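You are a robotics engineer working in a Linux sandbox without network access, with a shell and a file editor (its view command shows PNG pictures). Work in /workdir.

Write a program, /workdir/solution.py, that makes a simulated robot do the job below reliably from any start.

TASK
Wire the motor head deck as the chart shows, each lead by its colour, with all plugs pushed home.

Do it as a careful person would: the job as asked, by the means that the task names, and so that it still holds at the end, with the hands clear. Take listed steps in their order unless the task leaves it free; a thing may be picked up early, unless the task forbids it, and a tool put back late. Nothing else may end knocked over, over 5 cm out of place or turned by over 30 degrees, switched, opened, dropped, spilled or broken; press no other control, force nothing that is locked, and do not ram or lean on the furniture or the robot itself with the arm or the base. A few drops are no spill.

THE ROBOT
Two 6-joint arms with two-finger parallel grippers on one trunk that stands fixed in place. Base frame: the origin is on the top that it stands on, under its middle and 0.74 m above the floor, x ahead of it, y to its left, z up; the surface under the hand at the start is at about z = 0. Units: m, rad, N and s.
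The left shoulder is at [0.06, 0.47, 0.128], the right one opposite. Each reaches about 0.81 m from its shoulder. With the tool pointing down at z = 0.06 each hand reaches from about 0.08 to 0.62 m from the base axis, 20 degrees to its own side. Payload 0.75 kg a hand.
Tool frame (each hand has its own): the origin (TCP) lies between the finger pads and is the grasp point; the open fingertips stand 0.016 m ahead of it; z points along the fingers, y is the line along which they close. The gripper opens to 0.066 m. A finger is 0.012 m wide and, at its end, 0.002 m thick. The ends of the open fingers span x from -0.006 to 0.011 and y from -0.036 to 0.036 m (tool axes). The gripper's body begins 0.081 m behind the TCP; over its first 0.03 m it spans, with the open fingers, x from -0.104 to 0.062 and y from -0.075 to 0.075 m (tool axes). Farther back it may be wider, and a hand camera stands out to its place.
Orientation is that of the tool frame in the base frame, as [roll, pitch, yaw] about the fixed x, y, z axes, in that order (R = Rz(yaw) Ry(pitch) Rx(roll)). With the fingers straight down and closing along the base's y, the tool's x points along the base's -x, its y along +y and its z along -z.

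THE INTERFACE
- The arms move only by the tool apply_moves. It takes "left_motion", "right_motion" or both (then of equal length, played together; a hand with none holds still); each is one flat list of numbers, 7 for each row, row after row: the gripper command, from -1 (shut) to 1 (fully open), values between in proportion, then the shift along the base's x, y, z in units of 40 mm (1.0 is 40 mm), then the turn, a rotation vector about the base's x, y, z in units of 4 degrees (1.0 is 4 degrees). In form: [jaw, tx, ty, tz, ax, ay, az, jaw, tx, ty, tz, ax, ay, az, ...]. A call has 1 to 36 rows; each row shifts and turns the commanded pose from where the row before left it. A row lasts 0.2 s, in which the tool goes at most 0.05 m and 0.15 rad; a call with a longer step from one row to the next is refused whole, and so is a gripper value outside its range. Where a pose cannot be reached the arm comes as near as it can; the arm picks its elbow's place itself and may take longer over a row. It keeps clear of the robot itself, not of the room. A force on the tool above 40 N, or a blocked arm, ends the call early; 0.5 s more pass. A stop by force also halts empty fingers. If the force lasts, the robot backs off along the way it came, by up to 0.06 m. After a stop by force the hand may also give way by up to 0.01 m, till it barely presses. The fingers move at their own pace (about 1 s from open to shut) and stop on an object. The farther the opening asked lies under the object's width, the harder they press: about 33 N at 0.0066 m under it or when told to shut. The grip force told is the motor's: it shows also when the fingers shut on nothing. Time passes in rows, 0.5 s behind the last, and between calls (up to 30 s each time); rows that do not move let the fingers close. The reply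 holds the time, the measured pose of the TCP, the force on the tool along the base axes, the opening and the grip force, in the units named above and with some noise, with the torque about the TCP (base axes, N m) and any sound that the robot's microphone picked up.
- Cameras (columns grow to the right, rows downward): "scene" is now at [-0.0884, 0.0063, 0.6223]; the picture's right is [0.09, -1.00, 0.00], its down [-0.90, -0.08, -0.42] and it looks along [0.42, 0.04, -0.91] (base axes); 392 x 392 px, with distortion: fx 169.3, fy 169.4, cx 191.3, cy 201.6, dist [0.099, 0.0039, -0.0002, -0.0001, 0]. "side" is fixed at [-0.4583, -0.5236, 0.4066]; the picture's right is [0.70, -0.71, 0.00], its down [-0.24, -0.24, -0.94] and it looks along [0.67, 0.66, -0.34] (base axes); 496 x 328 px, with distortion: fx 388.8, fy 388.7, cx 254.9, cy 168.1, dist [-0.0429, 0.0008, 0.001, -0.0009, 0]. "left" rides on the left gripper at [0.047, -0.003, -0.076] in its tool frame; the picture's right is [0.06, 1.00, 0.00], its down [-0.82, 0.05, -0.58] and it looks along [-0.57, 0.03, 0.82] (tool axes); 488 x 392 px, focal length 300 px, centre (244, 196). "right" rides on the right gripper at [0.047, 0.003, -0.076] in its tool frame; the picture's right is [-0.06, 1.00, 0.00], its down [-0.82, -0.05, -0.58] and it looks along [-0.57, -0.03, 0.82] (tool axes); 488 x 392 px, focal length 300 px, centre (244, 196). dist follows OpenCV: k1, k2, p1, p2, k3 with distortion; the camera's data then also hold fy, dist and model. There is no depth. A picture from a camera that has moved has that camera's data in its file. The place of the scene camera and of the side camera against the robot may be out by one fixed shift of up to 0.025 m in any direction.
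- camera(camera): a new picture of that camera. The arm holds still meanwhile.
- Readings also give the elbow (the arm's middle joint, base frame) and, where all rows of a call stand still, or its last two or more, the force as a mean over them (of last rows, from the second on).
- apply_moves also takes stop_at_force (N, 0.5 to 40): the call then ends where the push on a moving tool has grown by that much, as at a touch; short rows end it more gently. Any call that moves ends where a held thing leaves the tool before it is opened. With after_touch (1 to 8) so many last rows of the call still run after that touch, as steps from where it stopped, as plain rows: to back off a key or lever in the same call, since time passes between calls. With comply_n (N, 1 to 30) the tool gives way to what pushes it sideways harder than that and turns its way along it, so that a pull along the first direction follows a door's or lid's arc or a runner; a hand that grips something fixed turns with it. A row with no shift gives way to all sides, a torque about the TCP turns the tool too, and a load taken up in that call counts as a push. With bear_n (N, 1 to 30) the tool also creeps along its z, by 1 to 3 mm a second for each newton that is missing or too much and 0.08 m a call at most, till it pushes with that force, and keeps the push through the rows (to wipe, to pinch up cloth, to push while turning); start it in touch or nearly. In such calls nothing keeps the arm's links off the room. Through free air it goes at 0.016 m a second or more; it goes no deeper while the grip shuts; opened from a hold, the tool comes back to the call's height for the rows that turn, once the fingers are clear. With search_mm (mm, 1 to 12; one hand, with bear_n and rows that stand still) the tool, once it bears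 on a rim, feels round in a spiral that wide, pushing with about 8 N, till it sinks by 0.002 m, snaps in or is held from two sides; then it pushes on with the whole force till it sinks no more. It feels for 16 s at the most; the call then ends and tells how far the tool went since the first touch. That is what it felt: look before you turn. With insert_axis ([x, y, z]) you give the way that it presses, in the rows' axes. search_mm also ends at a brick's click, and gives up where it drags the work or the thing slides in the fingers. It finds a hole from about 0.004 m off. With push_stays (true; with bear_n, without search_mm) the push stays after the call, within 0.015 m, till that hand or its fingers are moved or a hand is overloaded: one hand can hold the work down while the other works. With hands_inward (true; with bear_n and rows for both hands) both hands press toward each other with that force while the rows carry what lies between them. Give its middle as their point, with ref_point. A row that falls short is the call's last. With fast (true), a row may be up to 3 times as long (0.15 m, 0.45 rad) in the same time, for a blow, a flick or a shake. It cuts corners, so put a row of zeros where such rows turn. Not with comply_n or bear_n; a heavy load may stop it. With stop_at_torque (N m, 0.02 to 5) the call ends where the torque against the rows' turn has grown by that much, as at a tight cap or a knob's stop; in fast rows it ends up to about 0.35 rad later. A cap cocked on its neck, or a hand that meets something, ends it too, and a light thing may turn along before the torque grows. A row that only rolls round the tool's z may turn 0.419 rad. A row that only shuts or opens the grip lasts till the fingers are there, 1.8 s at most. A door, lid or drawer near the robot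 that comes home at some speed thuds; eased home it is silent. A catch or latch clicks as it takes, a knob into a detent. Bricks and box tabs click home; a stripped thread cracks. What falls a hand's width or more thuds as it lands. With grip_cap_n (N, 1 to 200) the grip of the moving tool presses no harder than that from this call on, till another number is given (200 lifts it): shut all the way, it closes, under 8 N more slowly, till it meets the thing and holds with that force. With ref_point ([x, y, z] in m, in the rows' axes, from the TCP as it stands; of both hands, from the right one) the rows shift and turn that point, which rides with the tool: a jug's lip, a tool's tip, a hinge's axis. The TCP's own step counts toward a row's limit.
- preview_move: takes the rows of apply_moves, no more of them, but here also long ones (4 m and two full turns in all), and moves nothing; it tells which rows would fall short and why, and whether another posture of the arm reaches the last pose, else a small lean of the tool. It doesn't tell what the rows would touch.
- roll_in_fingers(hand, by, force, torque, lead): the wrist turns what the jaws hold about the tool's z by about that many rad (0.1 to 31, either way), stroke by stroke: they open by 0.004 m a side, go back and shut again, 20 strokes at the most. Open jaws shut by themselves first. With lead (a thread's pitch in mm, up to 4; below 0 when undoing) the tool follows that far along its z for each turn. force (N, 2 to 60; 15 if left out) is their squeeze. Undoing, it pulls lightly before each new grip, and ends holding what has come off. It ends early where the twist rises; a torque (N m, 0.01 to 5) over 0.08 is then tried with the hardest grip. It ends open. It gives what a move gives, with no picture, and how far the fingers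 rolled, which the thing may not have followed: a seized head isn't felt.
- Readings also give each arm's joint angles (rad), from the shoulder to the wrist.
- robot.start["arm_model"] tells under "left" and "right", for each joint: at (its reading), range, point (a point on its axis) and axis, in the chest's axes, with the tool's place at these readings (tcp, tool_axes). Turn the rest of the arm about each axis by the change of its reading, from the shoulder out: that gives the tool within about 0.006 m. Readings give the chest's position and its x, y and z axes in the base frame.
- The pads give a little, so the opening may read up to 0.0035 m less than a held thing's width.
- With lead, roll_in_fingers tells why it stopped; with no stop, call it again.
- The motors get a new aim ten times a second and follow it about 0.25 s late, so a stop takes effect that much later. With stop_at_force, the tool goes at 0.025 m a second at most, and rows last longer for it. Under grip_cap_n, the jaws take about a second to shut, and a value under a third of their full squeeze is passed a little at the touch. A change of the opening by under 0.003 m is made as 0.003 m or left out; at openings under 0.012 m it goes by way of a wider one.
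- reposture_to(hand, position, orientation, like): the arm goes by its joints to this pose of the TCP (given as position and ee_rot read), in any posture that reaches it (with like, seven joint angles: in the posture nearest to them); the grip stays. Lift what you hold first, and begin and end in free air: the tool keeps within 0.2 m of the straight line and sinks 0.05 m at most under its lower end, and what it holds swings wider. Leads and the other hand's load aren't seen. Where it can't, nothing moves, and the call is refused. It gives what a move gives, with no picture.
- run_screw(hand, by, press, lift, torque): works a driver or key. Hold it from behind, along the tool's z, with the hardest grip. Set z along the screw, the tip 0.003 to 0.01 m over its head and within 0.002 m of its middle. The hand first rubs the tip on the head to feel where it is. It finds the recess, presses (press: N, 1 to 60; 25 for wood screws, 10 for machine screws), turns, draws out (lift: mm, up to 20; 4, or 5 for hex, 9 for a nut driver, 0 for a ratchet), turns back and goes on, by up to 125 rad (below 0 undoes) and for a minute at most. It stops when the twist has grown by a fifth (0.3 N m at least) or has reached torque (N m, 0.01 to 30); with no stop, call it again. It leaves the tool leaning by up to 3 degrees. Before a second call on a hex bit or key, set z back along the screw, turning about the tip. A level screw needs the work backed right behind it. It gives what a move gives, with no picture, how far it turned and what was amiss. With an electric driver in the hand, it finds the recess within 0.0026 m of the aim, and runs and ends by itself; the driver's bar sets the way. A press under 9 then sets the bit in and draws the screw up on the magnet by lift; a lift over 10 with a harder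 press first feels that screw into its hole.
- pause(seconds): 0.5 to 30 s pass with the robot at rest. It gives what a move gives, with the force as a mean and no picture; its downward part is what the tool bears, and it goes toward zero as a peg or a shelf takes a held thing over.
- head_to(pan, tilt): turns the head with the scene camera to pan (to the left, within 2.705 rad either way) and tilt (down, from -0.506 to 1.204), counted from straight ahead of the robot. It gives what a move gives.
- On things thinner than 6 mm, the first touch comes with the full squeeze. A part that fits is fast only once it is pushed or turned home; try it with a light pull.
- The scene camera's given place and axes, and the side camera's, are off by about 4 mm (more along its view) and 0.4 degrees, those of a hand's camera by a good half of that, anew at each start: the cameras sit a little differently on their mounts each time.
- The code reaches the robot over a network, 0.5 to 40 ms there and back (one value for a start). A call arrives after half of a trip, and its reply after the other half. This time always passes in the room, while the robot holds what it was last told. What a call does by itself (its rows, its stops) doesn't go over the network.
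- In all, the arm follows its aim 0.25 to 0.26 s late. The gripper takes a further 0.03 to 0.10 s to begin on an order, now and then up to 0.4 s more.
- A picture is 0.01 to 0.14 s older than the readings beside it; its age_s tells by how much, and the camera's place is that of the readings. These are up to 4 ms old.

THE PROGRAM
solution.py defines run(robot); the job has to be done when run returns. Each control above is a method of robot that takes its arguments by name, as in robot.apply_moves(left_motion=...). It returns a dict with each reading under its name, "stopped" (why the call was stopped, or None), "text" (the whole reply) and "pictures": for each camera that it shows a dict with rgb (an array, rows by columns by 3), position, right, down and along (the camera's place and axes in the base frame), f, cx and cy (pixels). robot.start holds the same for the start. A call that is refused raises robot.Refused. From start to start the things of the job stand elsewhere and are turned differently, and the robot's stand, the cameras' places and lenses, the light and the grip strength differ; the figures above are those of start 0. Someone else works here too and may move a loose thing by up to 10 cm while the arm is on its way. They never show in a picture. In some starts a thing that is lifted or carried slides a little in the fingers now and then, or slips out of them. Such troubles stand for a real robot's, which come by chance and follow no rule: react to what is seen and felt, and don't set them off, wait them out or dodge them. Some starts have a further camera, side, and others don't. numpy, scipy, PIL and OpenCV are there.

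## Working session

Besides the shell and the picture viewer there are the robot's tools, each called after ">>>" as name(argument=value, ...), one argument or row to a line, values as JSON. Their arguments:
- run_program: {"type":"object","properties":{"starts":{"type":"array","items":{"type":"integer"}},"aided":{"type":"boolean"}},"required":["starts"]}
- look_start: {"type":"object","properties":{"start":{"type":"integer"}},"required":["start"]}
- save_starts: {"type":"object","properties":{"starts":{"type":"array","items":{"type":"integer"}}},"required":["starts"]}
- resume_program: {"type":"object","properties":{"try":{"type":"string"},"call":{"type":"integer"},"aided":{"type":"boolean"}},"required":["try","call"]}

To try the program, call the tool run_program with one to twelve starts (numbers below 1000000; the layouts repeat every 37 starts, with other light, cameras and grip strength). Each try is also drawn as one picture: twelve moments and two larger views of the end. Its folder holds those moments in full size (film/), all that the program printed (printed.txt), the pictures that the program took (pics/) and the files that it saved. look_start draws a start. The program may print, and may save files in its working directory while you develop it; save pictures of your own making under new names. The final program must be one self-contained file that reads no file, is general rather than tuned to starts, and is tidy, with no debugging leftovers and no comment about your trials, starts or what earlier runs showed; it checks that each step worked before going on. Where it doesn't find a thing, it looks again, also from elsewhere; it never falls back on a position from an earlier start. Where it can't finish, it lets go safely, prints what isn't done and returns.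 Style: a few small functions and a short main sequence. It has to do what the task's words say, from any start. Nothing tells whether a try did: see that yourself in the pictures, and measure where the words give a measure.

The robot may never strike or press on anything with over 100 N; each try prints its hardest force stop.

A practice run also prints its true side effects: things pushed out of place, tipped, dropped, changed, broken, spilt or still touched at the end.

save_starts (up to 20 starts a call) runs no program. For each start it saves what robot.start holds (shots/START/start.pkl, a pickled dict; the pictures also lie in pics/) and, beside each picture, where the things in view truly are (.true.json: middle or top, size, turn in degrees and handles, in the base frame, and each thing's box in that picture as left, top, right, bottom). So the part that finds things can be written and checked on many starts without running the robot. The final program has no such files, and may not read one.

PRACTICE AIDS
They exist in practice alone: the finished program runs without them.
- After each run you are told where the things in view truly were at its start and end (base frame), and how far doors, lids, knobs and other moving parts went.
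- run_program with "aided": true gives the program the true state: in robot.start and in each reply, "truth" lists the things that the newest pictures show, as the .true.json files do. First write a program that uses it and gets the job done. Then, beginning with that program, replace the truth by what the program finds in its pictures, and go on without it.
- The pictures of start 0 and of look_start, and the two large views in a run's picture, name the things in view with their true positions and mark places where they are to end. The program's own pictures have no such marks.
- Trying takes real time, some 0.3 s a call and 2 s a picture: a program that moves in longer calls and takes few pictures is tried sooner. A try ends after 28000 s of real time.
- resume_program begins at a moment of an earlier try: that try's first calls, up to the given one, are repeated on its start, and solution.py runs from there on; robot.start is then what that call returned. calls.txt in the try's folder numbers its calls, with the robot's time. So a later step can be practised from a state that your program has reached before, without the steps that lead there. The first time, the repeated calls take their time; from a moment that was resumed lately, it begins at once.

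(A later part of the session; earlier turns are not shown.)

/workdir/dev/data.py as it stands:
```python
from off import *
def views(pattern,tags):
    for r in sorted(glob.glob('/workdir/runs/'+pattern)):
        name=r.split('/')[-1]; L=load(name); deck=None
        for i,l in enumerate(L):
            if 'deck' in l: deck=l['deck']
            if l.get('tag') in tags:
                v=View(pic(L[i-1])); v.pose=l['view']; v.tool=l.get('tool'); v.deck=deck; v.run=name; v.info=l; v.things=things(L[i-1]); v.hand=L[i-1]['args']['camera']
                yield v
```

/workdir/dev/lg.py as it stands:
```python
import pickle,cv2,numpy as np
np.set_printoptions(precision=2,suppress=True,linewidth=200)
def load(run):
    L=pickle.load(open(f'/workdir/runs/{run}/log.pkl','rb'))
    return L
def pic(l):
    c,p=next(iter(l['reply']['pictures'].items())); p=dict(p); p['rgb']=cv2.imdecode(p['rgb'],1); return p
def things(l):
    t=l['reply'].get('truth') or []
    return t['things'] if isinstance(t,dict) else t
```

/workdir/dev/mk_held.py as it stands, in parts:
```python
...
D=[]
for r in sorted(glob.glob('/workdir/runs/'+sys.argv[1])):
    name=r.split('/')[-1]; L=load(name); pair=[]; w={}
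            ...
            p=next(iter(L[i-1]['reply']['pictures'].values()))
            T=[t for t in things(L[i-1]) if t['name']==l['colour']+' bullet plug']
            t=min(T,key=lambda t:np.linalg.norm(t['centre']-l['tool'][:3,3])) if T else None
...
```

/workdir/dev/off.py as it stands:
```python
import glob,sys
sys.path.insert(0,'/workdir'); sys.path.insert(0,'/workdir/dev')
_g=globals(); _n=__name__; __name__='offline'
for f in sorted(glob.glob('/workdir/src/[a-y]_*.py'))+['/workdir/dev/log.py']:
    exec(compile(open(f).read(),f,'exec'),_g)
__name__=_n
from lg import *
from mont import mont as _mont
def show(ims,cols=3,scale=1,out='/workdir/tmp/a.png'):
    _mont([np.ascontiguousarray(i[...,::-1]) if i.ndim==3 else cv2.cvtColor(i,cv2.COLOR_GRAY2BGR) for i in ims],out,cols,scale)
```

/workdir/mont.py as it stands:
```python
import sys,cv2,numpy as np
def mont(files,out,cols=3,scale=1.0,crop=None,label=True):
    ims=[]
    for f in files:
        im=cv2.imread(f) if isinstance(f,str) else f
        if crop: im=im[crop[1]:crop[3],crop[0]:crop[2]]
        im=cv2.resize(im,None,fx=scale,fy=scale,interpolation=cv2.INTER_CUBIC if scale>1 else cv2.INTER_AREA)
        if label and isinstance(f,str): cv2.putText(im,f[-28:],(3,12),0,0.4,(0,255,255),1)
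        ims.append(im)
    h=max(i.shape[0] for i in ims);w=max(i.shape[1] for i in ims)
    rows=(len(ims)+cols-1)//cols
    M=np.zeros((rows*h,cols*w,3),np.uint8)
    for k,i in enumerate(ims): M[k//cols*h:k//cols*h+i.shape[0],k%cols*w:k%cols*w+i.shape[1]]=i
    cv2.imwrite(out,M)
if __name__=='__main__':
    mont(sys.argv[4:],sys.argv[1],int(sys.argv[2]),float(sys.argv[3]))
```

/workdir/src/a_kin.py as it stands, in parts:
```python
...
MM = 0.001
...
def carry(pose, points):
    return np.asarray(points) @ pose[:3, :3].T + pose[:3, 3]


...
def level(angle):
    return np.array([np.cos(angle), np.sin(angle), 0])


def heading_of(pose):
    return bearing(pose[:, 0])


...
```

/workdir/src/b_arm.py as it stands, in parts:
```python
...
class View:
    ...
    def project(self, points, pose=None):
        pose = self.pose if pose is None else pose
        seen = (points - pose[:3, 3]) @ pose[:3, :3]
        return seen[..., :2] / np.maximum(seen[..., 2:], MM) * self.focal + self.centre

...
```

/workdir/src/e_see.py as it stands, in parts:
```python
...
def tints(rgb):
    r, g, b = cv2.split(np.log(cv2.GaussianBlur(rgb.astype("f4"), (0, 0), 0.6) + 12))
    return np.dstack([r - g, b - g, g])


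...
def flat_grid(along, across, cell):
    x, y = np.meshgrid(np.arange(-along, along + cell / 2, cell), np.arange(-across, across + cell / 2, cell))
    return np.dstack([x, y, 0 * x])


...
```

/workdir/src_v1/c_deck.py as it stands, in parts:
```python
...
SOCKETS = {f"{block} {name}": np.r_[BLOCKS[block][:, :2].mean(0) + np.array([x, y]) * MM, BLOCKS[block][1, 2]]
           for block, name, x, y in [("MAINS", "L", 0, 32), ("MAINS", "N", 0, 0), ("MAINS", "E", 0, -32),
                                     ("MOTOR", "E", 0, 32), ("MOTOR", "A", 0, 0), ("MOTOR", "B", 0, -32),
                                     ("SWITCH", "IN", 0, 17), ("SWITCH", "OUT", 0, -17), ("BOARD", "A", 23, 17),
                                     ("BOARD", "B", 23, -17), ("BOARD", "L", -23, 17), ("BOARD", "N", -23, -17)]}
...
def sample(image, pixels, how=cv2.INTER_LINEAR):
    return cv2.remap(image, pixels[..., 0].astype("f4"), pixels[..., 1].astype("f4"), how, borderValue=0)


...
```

```bash
cd /workdir && grep 'survey blue' runs/020_start9/notes.txt | head -7 | cut -c1-200; grep -m1 "{'" runs/020_start14/notes.txt | cut -c1-300;  grep 'survey white' runs/020_start14/notes.txt | head -6 | cut -c1-200; echo; cat runs/020_start{0,11,14}/notes.txt | grep -B3 -E 'true slant (8|9|10)[0-9] ' | grep -E 'down|swing|held' | cut -c1-120 | head -24; cd dev; cat > t29.py <<'EOF'
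from data import *
ims=[v.rgb for v in list(views('020_start14',['survey']))[4:8]]+[v.rgb for v in list(views('020_start9',['survey']))[0:4]]
show(ims,4,0.8)
EOF
python3 t29.py
```

```text
 355.9 #231 survey blue []
 356.8 #233 survey blue []
 358.4 #235 survey blue []
 360.7 #237 survey blue []
 362.9 #239 survey blue []
 365.0 #241 survey blue []
 368.9 #244 survey blue []
  80.9 #54 {'brown': array([-64., 189.]), 'blue': array([-161.,  209.]), 'green': array([-67., 391.]), 'black': array([-223., -142.]), 'red': array([-132., -161.])}
 980.8 #743 survey white []
 981.7 #745 survey white []
 983.2 #747 survey white []
 985.6 #749 survey white []
 987.9 #751 survey white []
 990.2 #753 survey white []

 428.9 #323 held 3.4 slant 54 slid [-0.72 -2.3   1.15] true slant 100 dz -4.0
 431.3 #327 held 3.5 slant 54 slid [-0.72 -2.3   1.15] true slant 100 dz -3.4
 433.6 #331 held 3.5 slant 54 slid [-0.72 -2.3   1.15] true slant 100 dz -3.7
 439.2 #335 swing 107 [ 4.67 -0.26  1.7 ] [ 0.4 -2.   0. ]
 442.3 #340 held 3.5 slant 54 slid [-0.34 -1.15  0.51] true slant 100 dz -4.9
 444.6 #344 held 3.5 slant 54 slid [-0.34 -1.15  0.51] true slant 100 dz -4.1
 446.9 #348 held 3.5 slant 54 slid [-0.34 -1.15  0.51] true slant 100 dz -4.6
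 452.9 #352 swing 107 [ 4.36 -0.7   1.88] [ 0.4 -2.2 -1.2]
 455.7 #357 held 3.6 slant 54 slid [-0.75 -2.28  1.19] true slant 100 dz -3.3
 458.1 #361 held 3.6 slant 54 slid [-0.75 -2.28  1.19] true slant 100 dz -3.4
 460.5 #365 held 3.6 slant 54 slid [-0.75 -2.28  1.19] true slant 100 dz -4.2
 466.4 #370 swing 100 [ 4.36 -0.23  2.23] [ 1.  -2.8 -0.5]
 469.3 #375 held 3.4 slant 55 slid [-0.55 -1.25  0.77] true slant 100 dz -4.3
 471.7 #379 held 3.4 slant 55 slid [-0.55 -1.25  0.77] true slant 100 dz -3.9
 474.2 #383 held 3.4 slant 55 slid [-0.55 -1.25  0.77] true slant 100 dz -3.5
 480.3 #387 swing 100 [ 4.03 -1.9   2.01] [ 0.5 -2.1 -0.1]
 482.9 #392 held 3.5 slant 54 slid [-0.75 -2.23  1.19] true slant 100 dz -3.6
 485.4 #396 held 3.5 slant 54 slid [-0.75 -2.23  1.19] true slant 100 dz -3.4
 487.8 #400 held 3.5 slant 54 slid [-0.75 -2.23  1.19] true slant 100 dz -3.6
 584.8 #453 held 2.2 slant 69 slid [-4.53 -1.27 -6.48] true slant 92 dz -6.3
 596.2 #458 held 2.5 slant 18 slid [-6.7  -0.94  2.73] true slant 92 dz 1.1
 607.2 #463 held 2.5 slant 18 slid [-6.7  -0.94  2.73] true slant 92 dz -0.0
 499.6 #379 held 2.6 slant 73 slid [-5.74  0.67 -6.85] true slant 96 dz -5.8
 502.2 #383 held 2.8 slant 28 slid [-1.43 -0.48  2.39] true slant 95 dz -3.7
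```

View /workdir/tmp/a.png

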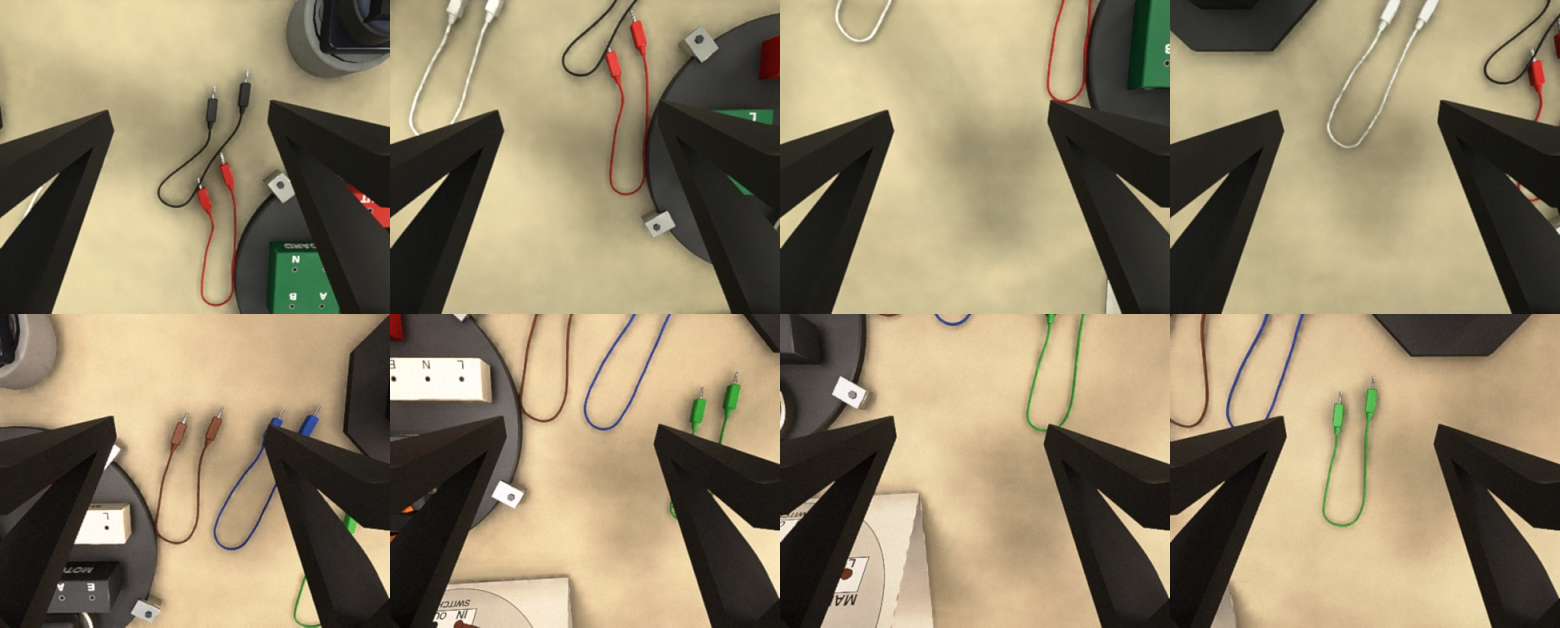

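```bash
cd /workdir/dev && cat > t30.py <<'EOF'
from data import *
def see_hole(view, place):
    """How clearly the picture shows a socket's hole near this place, and where."""
    cell=0.2*MM
    radius=np.linalg.norm(flat_grid(3*MM,3*MM,cell),axis=2)
    ring=np.interp(radius/MM,[1.7,2.3,2.8,3.1],[-1,1,1,0]).astype('f4')
    patch=sample(tints(view.rgb)[...,2]-0*0,view.project(place+flat_grid(7*MM,7*MM,cell)))
    patch=sample(np.log(view.rgb.min(2).astype('f4')+30),view.project(place+flat_grid(7*MM,7*MM,cell)))
    scores=cv2.matchTemplate(patch,ring,cv2.TM_CCOEFF_NORMED,mask=(radius<3*MM).astype('f4'))
    return scores.max(), place+flat_grid(4*MM,4*MM,cell).reshape(-1,3)[scores.argmax()], patch
R=[]
for v in views('020*',['over']):
    S=carry(v.deck,SOCKETS[v.info['socket']]); s,p,patch=see_hole(v,S)
    h=level(heading_of(v.tool)); e=(p-S)/MM
    im=cv2.cvtColor(cv2.normalize(patch,None,0,255,cv2.NORM_MINMAX).astype('u1'),cv2.COLOR_GRAY2RGB); im=cv2.resize(im,None,fx=1.4,fy=1.4)
    cv2.circle(im,tuple(((e[:2]+7)*7).round().astype(int)),2,(255,0,255),-1); cv2.putText(im,'%.2f'%s,(1,96),0,0.45,(255,0,255),1)
    R.append((s,e@h,e@np.cross(Z,h),im))
R.sort(key=lambda r:r[0]); A=np.array([r[:3] for r in R]); k=A[:,0]>0.6
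print(len(A),A[k].mean(0),A[k].std(0),abs(A[k]).max(0))
show([r[3] for r in R[:64]],16,1)
EOF
python3 t30.py
```

```text
151 [ 0.94  0.22 -0.02] [0.06 1.07 0.89] [0.99 3.48 3.38]
```

View /workdir/tmp/a.png

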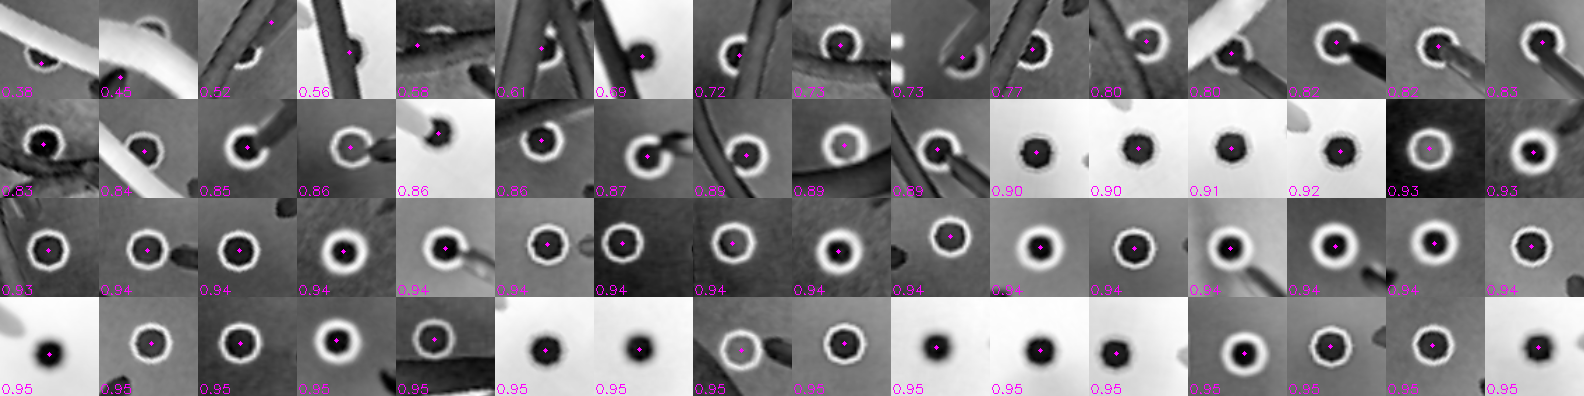

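```bash
cd /workdir/dev && cat > t31.py <<'EOF'
from off import *
for r in sorted(glob.glob('/workdir/runs/'+sys.argv[1])):
    name=r.split('/')[-1]; L=load(name); deck=[l['deck'] for l in L if 'deck' in l][0]; tr={}
    for i,l in enumerate(L):
        if l.get('tag')=='home' and l['colour']!='white': tr[l['socket']]=(l['colour'],[])
        if 'call' in l and l['call']=='camera' or l.get('tag')=='home':
            for t in things(l if 'call' in l else L[i-1]):
                for s,(c,zs) in tr.items():
                    S=carry(deck,SOCKETS[s])
                    if t['name']==c+' bullet plug' and np.linalg.norm((t['centre']-S)[:2])<0.02:
                        z=(round((t['centre'][2]-S[2])/MM,1),t.get('tilt'))
                        if not zs or zs[-1]!=z: zs.append(z)
    print(name[9:],' '.join('%s:%s'%(s.replace(' ','')[:2]+s.split()[1][0],'>'.join('%.0f/%s'%(z+0.3,t) for z,t in zs)) for s,(c,zs) in tr.items()))
EOF
python3 t31.py '020*'; grep -h -B4 ' HOME' ../runs/020_start{9,18}/notes.txt | grep -E 'push|HOME|searched' | cut -c1-110 | head -40
```

```text
0 BOL:10/1>10/0 MOE:10/2>10/1>10/0 MAN:10/1>10/0 BON:11/1>10/1>10/0 MAL:10/1>10/0
1 BOL:10/2>10/1>10/0>10/1>10/0>10/1>10/2 SWO:11/0 MOE:11/1>11/0 MAN:10/2>10/1>10/0>10/1>10/0 MAL:10/2>10/1>10/0>10/1>10/0 SWI:10/1 BOA:11/2>11/1
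11 BOL:10/1>10/2>10/1>10/0 MOE:11/0 MAN:10/2>10/0 BON:11/1>11/0>11/3>11/2>11/1>11/0 MAL:10/2 BOA:10/1
14 MOE:10/0>10/1>10/0 MAN:10/1>10/0 BON:10/2>10/1>10/2>10/1 MAL:10/1 BOA:10/1>10/0 MOA:10/1
15 BOL:10/2>10/1>10/0>10/2>10/1>10/0>10/1>10/0 SWO:10/2>10/1>10/0 MOE:11/2>11/1>11/0 MAN:10/0 MAL:10/2>10/1>10/0 SWI:11/2>11/1 BOA:10/2>10/1>10/0 MOA:10/2>10/1
18 BOL:10/1>10/2>10/1>10/0>10/1>10/0 MOE:10/1>10/0 MAN:10/2>10/1>10/0 MAL:10/2>11/1 BOA:11/1>12/1 MOA:11/2>11/1
2 BOL:11/1>11/0>11/1 SWO:10/1>10/0 MOE:10/2>10/1>10/0 MAN:11/2>11/0 BON:11/2>11/1 MAL:10/2>10/1>10/0 SWI:11/1 BOA:10/1
20 BOL:10/1>10/0>10/1>10/2>10/1>10/2>10/1>10/2 SWO:10/2>10/1>10/0>10/1>10/0 MOE:11/1>11/0 MAN:10/0>10/1>10/0 MAL:11/1 BOA:10/2>10/0 MOA:12/1
3 BOL:10/1>10/0>10/2 SWO:10/1>10/2>10/1 MAN:10/0>10/1>10/0>10/1>10/0 BOA:11/1>11/0
5 BOL:10/2>10/1>10/0>10/1>10/2 SWO:10/1>10/2>10/0 MAL:11/1 BOA:10/2>10/1>10/0 MOA:10/2
7 BOL:10/2>10/1>10/2>10/1 MAN:10/2>10/1>10/0 BON:11/1>11/0>11/1>11/0>11/1 MAL:10/1 BOA:10/2>10/0 MOA:10/1
9 BOL:12/1>12/0 SWO:10/2>10/1 MOE:10/1>10/0 MAE:10/0 MAL:10/1>10/0 SWI:10/2 BOA:10/1>10/0 MOA:10/2>10/1
 129.4 #83 searched [ -0.8    2.55 -13.48] turned [ 0.24 -0.23  0.23]
 130.1 #85 HOME (array([208., -55.,  52.]), 69.0, 1)
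 200.7 #130 searched [  1.53   0.02 -10.34] turned [-0.18  0.76 -0.57]
 201.4 #131 push [ -0.  -0. -12.] [  1.67   0.07 -13.99] [-7.7 -1.7 25.7]
 202.2 #133 HOME (array([139., -17.,  54.]), -47.0, 2)
 291.2 #186 searched [ 2.28  0.37 -9.84] turned [-0.53 -1.04  0.4 ]
 291.9 #187 push [ -0.  -0. -12.] [  2.49   0.12 -14.79] [-1.5  0.5 29.5]
 292.6 #189 HOME (array([270.,  88.,  64.]), -101.0, 1)
 348.2 #224 searched [  1.11  -1.93 -11.08] turned [-0.45 -1.1  -1.26]
 349.1 #225 push [ -0.  -0. -12.] [  1.38  -2.23 -16.37] [ 0.4  5.4 30.1]
 349.8 #227 HOME (array([198.,  40.,  50.]), 119.0, 0)
 486.7 #336 searched [  1.9   -0.17 -15.64] turned [-0.16 -0.27 -0.13]
 487.4 #338 HOME (array([198., 104.,  50.]), -99.0, 1)
 555.9 #377 searched [-1.72 -2.48 -9.8 ] turned [-0.85 -1.76  0.85]
 556.6 #378 push [ -0.  -0. -12.] [ -2.08  -2.05 -11.3 ] [ 0.3 -0.5 19.7]
 557.4 #379 push [  0.15  -0.25 -19.  ] [ -2.42  -2.3  -15.12] [ 0.4 -1.1 24.8]
 558.1 #381 HOME (array([138.,  17.,  54.]), -160.0, 2)
 598.2 #415 searched [  0.72  -0.21 -10.38] turned [ 0.19 -1.22 -0.23]
 598.9 #416 push [ -0.  -0. -12.] [  1.23  -0.34 -14.54] [-2.6 -0.6 19.7]
 599.6 #418 HOME None
 717.4 #531 searched [ 0.4  -0.43 -9.1 ] turned [-0.84 -0.67  0.29]
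 718.1 #532 push [ -0.  -0. -12.] [  0.45  -0.63 -14.41] [-1.9  1.6 19.2]
 718.8 #534 HOME (array([254., -55.,  50.]), -94.0, 1)
 770.4 #572 searched [ 1.63  0.28 -9.79] turned [-0.55 -1.28  0.53]
 771.1 #573 push [ -0.  -0. -12.] [  1.8    0.81 -10.56] [-2.  -3.3 20.3]
 771.8 #574 push [ -1.    -1.65 -19.  ] [  1.77   0.56 -15.04] [ 1.7  1.8 27.9]
 772.5 #576 HOME (array([270.,  55.,  64.]), -132.0, 2)
 199.2 #124 searched [-2.18  0.18 -9.08] turned [-0.09 -1.51 -0.42]
 200.1 #125 push [ -0.  -0. -12.] [ -2.23   0.8  -12.47] [-1.5 -2.6 20.7]
 200.8 #126 push [ -0.75  -1.3  -19.  ] [ -2.51  -0.22 -18.89] [ 2.6  5.3 19.1]
 201.6 #128 HOME (array([ 258., -105.,   50.]), 32.0, 1)
 469.6 #331 searched [  2.45  -3.12 -14.16] turned [ 0.62 -0.97  0.24]
 470.3 #333 HOME (array([320.,  38.,  64.]), 161.0, 1)
 627.5 #449 push [ -0.  -0. -12.] [ 0.06 -0.73 -9.75] [-0.6  1.3 19.4]
 628.2 #450 push [ -0.3    0.65 -19.  ] [ -0.14  -1.24 -12.58] [ 0.4  0.8 26.3]
 629.2 #451 push [ -0.1    1.05 -26.  ] [  0.    -0.94 -16.11] [ 2.3 -3.5 28.8]
 629.9 #453 HOME (array([248.,  23.,  50.]), 124.0, 2)
 891.5 #599 push [ -0.  -0. -12.] [ -1.92  -3.88 -11.29] [ 8.2 -7.6 25.1]
 892.2 #600 push [  4.1  -3.8 -19. ] [ -2.08  -4.08 -11.26] [ 1.6 -4.2 25.3]
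 892.9 #601 push [  4.9  -5.9 -26. ] [ -1.28  -4.17 -19.43] [ 4.2 -8.5 23.7]
```

```bash
cd /workdir && ls && wc -l src/*.py dev/f6.py dev/log.py && cat src/a_kin.py src/b_arm.py
```

```text
__pycache__
build.sh
dev
mont.py
pics
runs
shots
solution.py
src
src_v1
src_v2
start0
tmp
   92 src/a_kin.py
  150 src/b_arm.py
  159 src/c_deck.py
   69 src/d_cal.py
   63 src/d_room.py
  147 src/e_see.py
  203 src/f_pick.py
  219 src/g_plug.py
   19 dev/f6.py
   52 dev/log.py
 1173 total
"""Wires the motor head deck as its chart shows."""
import itertools

import cv2
import numpy as np
from scipy.optimize import least_squares
from scipy.spatial.transform import Rotation

X, Y, Z = np.eye(3)
MM = 0.001
DEG = np.pi / 180


# ---------------------------------------------------------------- frames and kinematics

def turn(vector):
    return cv2.Rodrigues(np.array(vector, float))[0]


def turn_of(matrix):
    return Rotation.from_matrix(matrix).as_rotvec()


def frame(axes=np.eye(3), origin=(0, 0, 0)):
    pose = np.eye(4)
    pose[:3, :3], pose[:3, 3] = axes, origin
    return pose


def carry(pose, points):
    return np.asarray(points) @ pose[:3, :3].T + pose[:3, 3]


def shifted(pose, by):
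    return frame(pose[:3, :3], pose[:3, 3] + by)


def step_between(start, end):
    return np.r_[end[:3, 3] - start[:3, 3], turn_of(end[:3, :3] @ start[:3, :3].T)]


def unit(vector):
    return np.asarray(vector, float) / np.linalg.norm(vector)


def bearing(vector):
    return np.arctan2(vector[1], vector[0])


def level(angle):
    return np.array([np.cos(angle), np.sin(angle), 0])


def heading_of(pose):
    return bearing(pose[:, 0])


def hand_pose(heading, lean, place, point=(0, 0, 0)):
    """Fingers down and tipped by lean toward the camera's side, which faces heading; the tool's point is at place."""
    axes = turn(heading * Z) @ np.diag([1, -1, -1]) @ turn(lean * Y)
    return frame(axes, place - axes @ point)


SHOULDER = np.array([0.06, 0.47, 0.128])
LINKS = np.array([[0, 0, 0], [0.05955, 0, 0.3], [0.2, 0, 0], [0.1, 0, 0], [0.1047, 0, 0], [0.095, 0, 0]])
FLANGE = turn(np.pi / 2 * Y)
LOWEST = np.array([-3.0, -1.78, 0.6, -1.5, 0.35, -3.05])
HIGHEST = np.array([3.0, 1.2, 3.0, 1.5, 2.17, 3.05])


def chain(q, side):
    """The tool's pose and its Jacobian at the joint angles q."""
    axes, place, screws = np.eye(3), SHOULDER * [1, side, 1], []
    for axis, angle, link in zip((-side * Z, Y, Y, -side * X, Y, -side * X), q - [0, 0, np.pi / 2, 0, 0, 0], LINKS):
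        screws.append((axes @ axis, place))
        axes = axes @ turn(axis * angle)
        place = place + axes @ link
    spin, pivot = np.transpose(screws, (1, 0, 2))
    return frame(axes @ FLANGE, place), np.c_[np.cross(spin, place - pivot), spin].T


def joints_for(pose, side):
    """Joint angles for a pose of the tool, with the forearm the right way up."""
    wrist = carry(pose, -LINKS[4:, 0].sum() * Z) - SHOULDER * [1, side, 1]
    upper, fore, span = np.linalg.norm(LINKS[1]), LINKS[2:4, 0].sum(), np.linalg.norm(wrist)
    swing, rise = np.arctan2(wrist[1], wrist[0]), np.arcsin(wrist[2] / span)
    shoulder = np.arctan2(LINKS[1, 2], LINKS[1, 0]) - rise - np.arccos(min(1, (upper**2 + span**2 - fore**2) / (2 * upper * span)))
    pitch = np.arccos(min(1, (fore**2 + span**2 - upper**2) / (2 * fore * span))) - rise
    m = (turn(swing * Z) @ turn(pitch * Y)).T @ pose[:3, :3] @ FLANGE.T
    s = 1 if m[2, 0] < 0 else -1
    return np.array([-side * swing, shoulder, pitch - shoulder + np.pi / 2, -side * np.arctan2(s * m[1, 0], -s * m[2, 0]),
                     s * np.arccos(np.clip(m[0, 0], -1, 1)), -side * np.arctan2(s * m[0, 1], s * m[0, 2])])


# ---------------------------------------------------------------- cameras and arms

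OPEN, ROW = 0.066, np.repeat([0.04, 4 * DEG], 3)


class Trouble(Exception):
    """A step did not do what it should."""


class View:
    """A picture with the pose and the lens of its camera."""

    def __init__(self, picture, before=np.eye(4), after=np.eye(4)):
        self.rgb = np.asarray(picture["rgb"])
        u, _, v = np.linalg.svd(np.c_[picture["right"], picture["down"], picture["along"]])
        self.given = frame(u @ v, picture["position"])
        self.pose = before @ self.given @ after
        self.focal, self.centre = picture["f"], np.array([picture["cx"], picture["cy"]]) - 0.5
        self.lens = np.array(picture.get("dist", np.zeros(5)), float)

    def project(self, points, pose=None):
        pose = self.pose if pose is None else pose
        seen = (points - pose[:3, 3]) @ pose[:3, :3]
        return seen[..., :2] / np.maximum(seen[..., 2:], MM) * self.focal + self.centre

    def on_level(self, pixels, height):
        flat = (np.array(pixels, float) - self.centre) / self.focal
        rays = cv2.undistortPoints(flat.reshape(-1, 1, 2), np.eye(3), self.lens)[:, 0]
        rays = np.c_[rays, np.ones(len(rays))] @ self.pose[:3, :3].T
        return self.pose[:3, 3] + rays * (height - self.pose[2, 3]) / np.minimum(rays[:, 2:], -1e-3)


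class Arm:
    """One arm, driven in true poses: its readings are corrected by the calibration in self.errors."""
    STIFFNESS = np.array([150, 200, 210, 60, 100, 10])
    STICTION = np.array([5, 9, 8, 3.5, 3, 5]) * 1e-3
    SLACK = np.array([1.2, 1.5, 1.5, 2.5, 2.5, 10]) * 1e-3
    WEIGHT, WEIGHT_AT = 7.5 * Z, -0.144 * Z

    def __init__(self, robot, name, side):
        self.robot, self.name, self.side = robot, name, side
        self.shoulder = SHOULDER * [1, side, 1]
        self.errors, self.drag, self.heard = np.zeros(12), np.zeros(6), ""
        self.read(robot.start)
        self.command, self.opening = self.reading, self.width
        self.nominal_mount = np.linalg.inv(self.reading) @ View(robot.start["pictures"][name]).pose
        self.retrim()

    def read(self, reply):
        self.reading = frame(Rotation.from_euler("xyz", reply[self.name + "_ee_rot"]).as_matrix(), reply[self.name + "_position"])
        self.width, self.force = reply[self.name + "_gripper_width"], np.array(reply[self.name + "_ft_force"])
        self.heard += reply.get("heard", "")
        rounded = np.delete(reply[self.name + "_joint angles"], 2)
        pose, jacobian = chain(rounded, self.side)
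        self.q = rounded + np.clip(np.linalg.lstsq(jacobian, step_between(pose, self.reading))[0], -0.001, 0.001)

    def tool(self, q=None, errors=None):
        return chain((self.q if q is None else q) + (self.errors if errors is None else errors)[:6], self.side)[0]

    def mount(self):
        return self.nominal_mount @ frame(turn(self.errors[6:9]), self.errors[9:])

    def joints(self, pose):
        return joints_for(pose, self.side) - self.errors[:6]

    def reaches(self, pose):
        q = self.joints(pose)
        return np.all((q > LOWEST) & (q < HIGHEST))

    def clears_itself(self, *poses):
        commands = [self.command, *(self.lead(self.joints(shifted(pose, 0.004 * unit(self.shoulder - pose[:3, 3])))) for pose in poses)]
        rows = [np.r_[-0.3, step_between(*pair) / ROW] for pair in zip(commands, commands[1:])]
        return "body" not in self.robot.preview_move(**{self.name + "_motion": np.ravel(rows).tolist()})["text"]

    def look(self):
        reply = self.robot.camera(camera=self.name)
        view = View(reply["pictures"][self.name], self.tool() @ np.linalg.inv(chain(self.q, self.side)[0]), np.linalg.inv(self.nominal_mount) @ self.mount())
        view.q = self.q
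        view.tool, view.mount = self.tool(), self.mount()  # dev
        return view

    def play(self, commands=(), rest=0, **options):
        """Commands these poses one after the other, then rests; tells whether nothing stopped it."""
        jaw, rows = np.clip(self.opening / 0.033 - 1, -1, 1), []
        for command in commands:
            step = step_between(self.command, command)
            count = int(max(np.linalg.norm(step[:3]) / 0.049, np.linalg.norm(step[3:]) / 0.148)) + 1
            rows += [np.r_[jaw, step / count / ROW]] * count
            self.command = command
        rows += [np.r_[jaw, np.zeros(6)]] * rest
        for first in range(0, len(rows), 36):
            reply = self.robot.apply_moves(**{self.name + "_motion": np.ravel(rows[first:first + 36]).tolist()}, **options)
            self.read(reply)
            if reply["stopped"] or "out of reach" in reply["text"] or "bear_n" in options:
                self.command, self.drag = self.reading, np.zeros(6)
                self.retrim()
                return False
        return True

    def lead(self, q, push=np.zeros(3), point=np.zeros(3)):
        """The pose at which the soft joints must aim to stand at q against weight, friction and a push at the tool's point."""
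        pose, jacobian = chain(q + self.errors[:6], self.side)
        load = sum(np.r_[force, np.cross(pose[:3, :3] @ at, force)] for force, at in ((self.WEIGHT, self.WEIGHT_AT), (push, point)))
        return chain(q + jacobian.T @ load / self.STIFFNESS + self.drag * self.STICTION, self.side)[0]

    def retrim(self):
        """Takes note of how far the command lies from what the arm, in free air, should need."""
        pose = self.lead(self.q)
        self.trim = pose[:3, :3].T @ self.command[:3, :3], self.command[:3, 3] - pose[:3, 3]

    def way(self, poses, step):
        """Joint angles along straight ways of the tool through these poses."""
        way = [self.q]
        for pose in poses:
            q, goal = way[-1], self.joints(pose)
            start, end = (chain(angles, self.side)[0][:3, 3] for angles in (q, goal))
            count = int(max(np.linalg.norm(end - start) / step, np.abs(goal - q).max() / 0.13)) + 1
            for part in np.arange(1, count + 1) / count:
                way.append(joints_for(frame(chain(q + (goal - q) * part, self.side)[0][:3, :3], start + (end - start) * part), self.side))
        return way

    def follow(self, way, *push, **options):
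        commands = []
        for before, q in zip(way, way[1:]):
            self.drag = np.clip(self.drag + (q - before) / 0.001, -1, 1)
            commands.append(shifted(self.lead(q, *push) @ frame(self.trim[0]), self.trim[1]))
        return self.play(commands, **options)

    def press(self, poses, force, point, step=0.03, **options):
        """Goes through the poses in touch with something, pushing with that force at the tool's point."""
        return self.follow(self.way(poses, step), force, point, **options)

    def move(self, *poses, step=0.035, way=None):
        if not self.follow(way or self.way(poses, step)):
            raise Trouble(f"the {self.name} arm was stopped on its way")
        self.retrim()

    def settle(self, pose, point, within=MM, tries=3):
        """Moves in free air till the tool's point is that near its place."""
        self.move(pose, step=0.02)
        goal = self.joints(pose)
        for _ in range(tries):
            if np.linalg.norm(carry(self.tool(), point) - carry(pose, point)) > within:
                self.move(way=[self.q, np.where(abs(goal - self.q) > self.SLACK, goal, self.q)])

    def grip(self, opening, rest=1):
        self.opening = opening
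        self.play(rest=rest)
```

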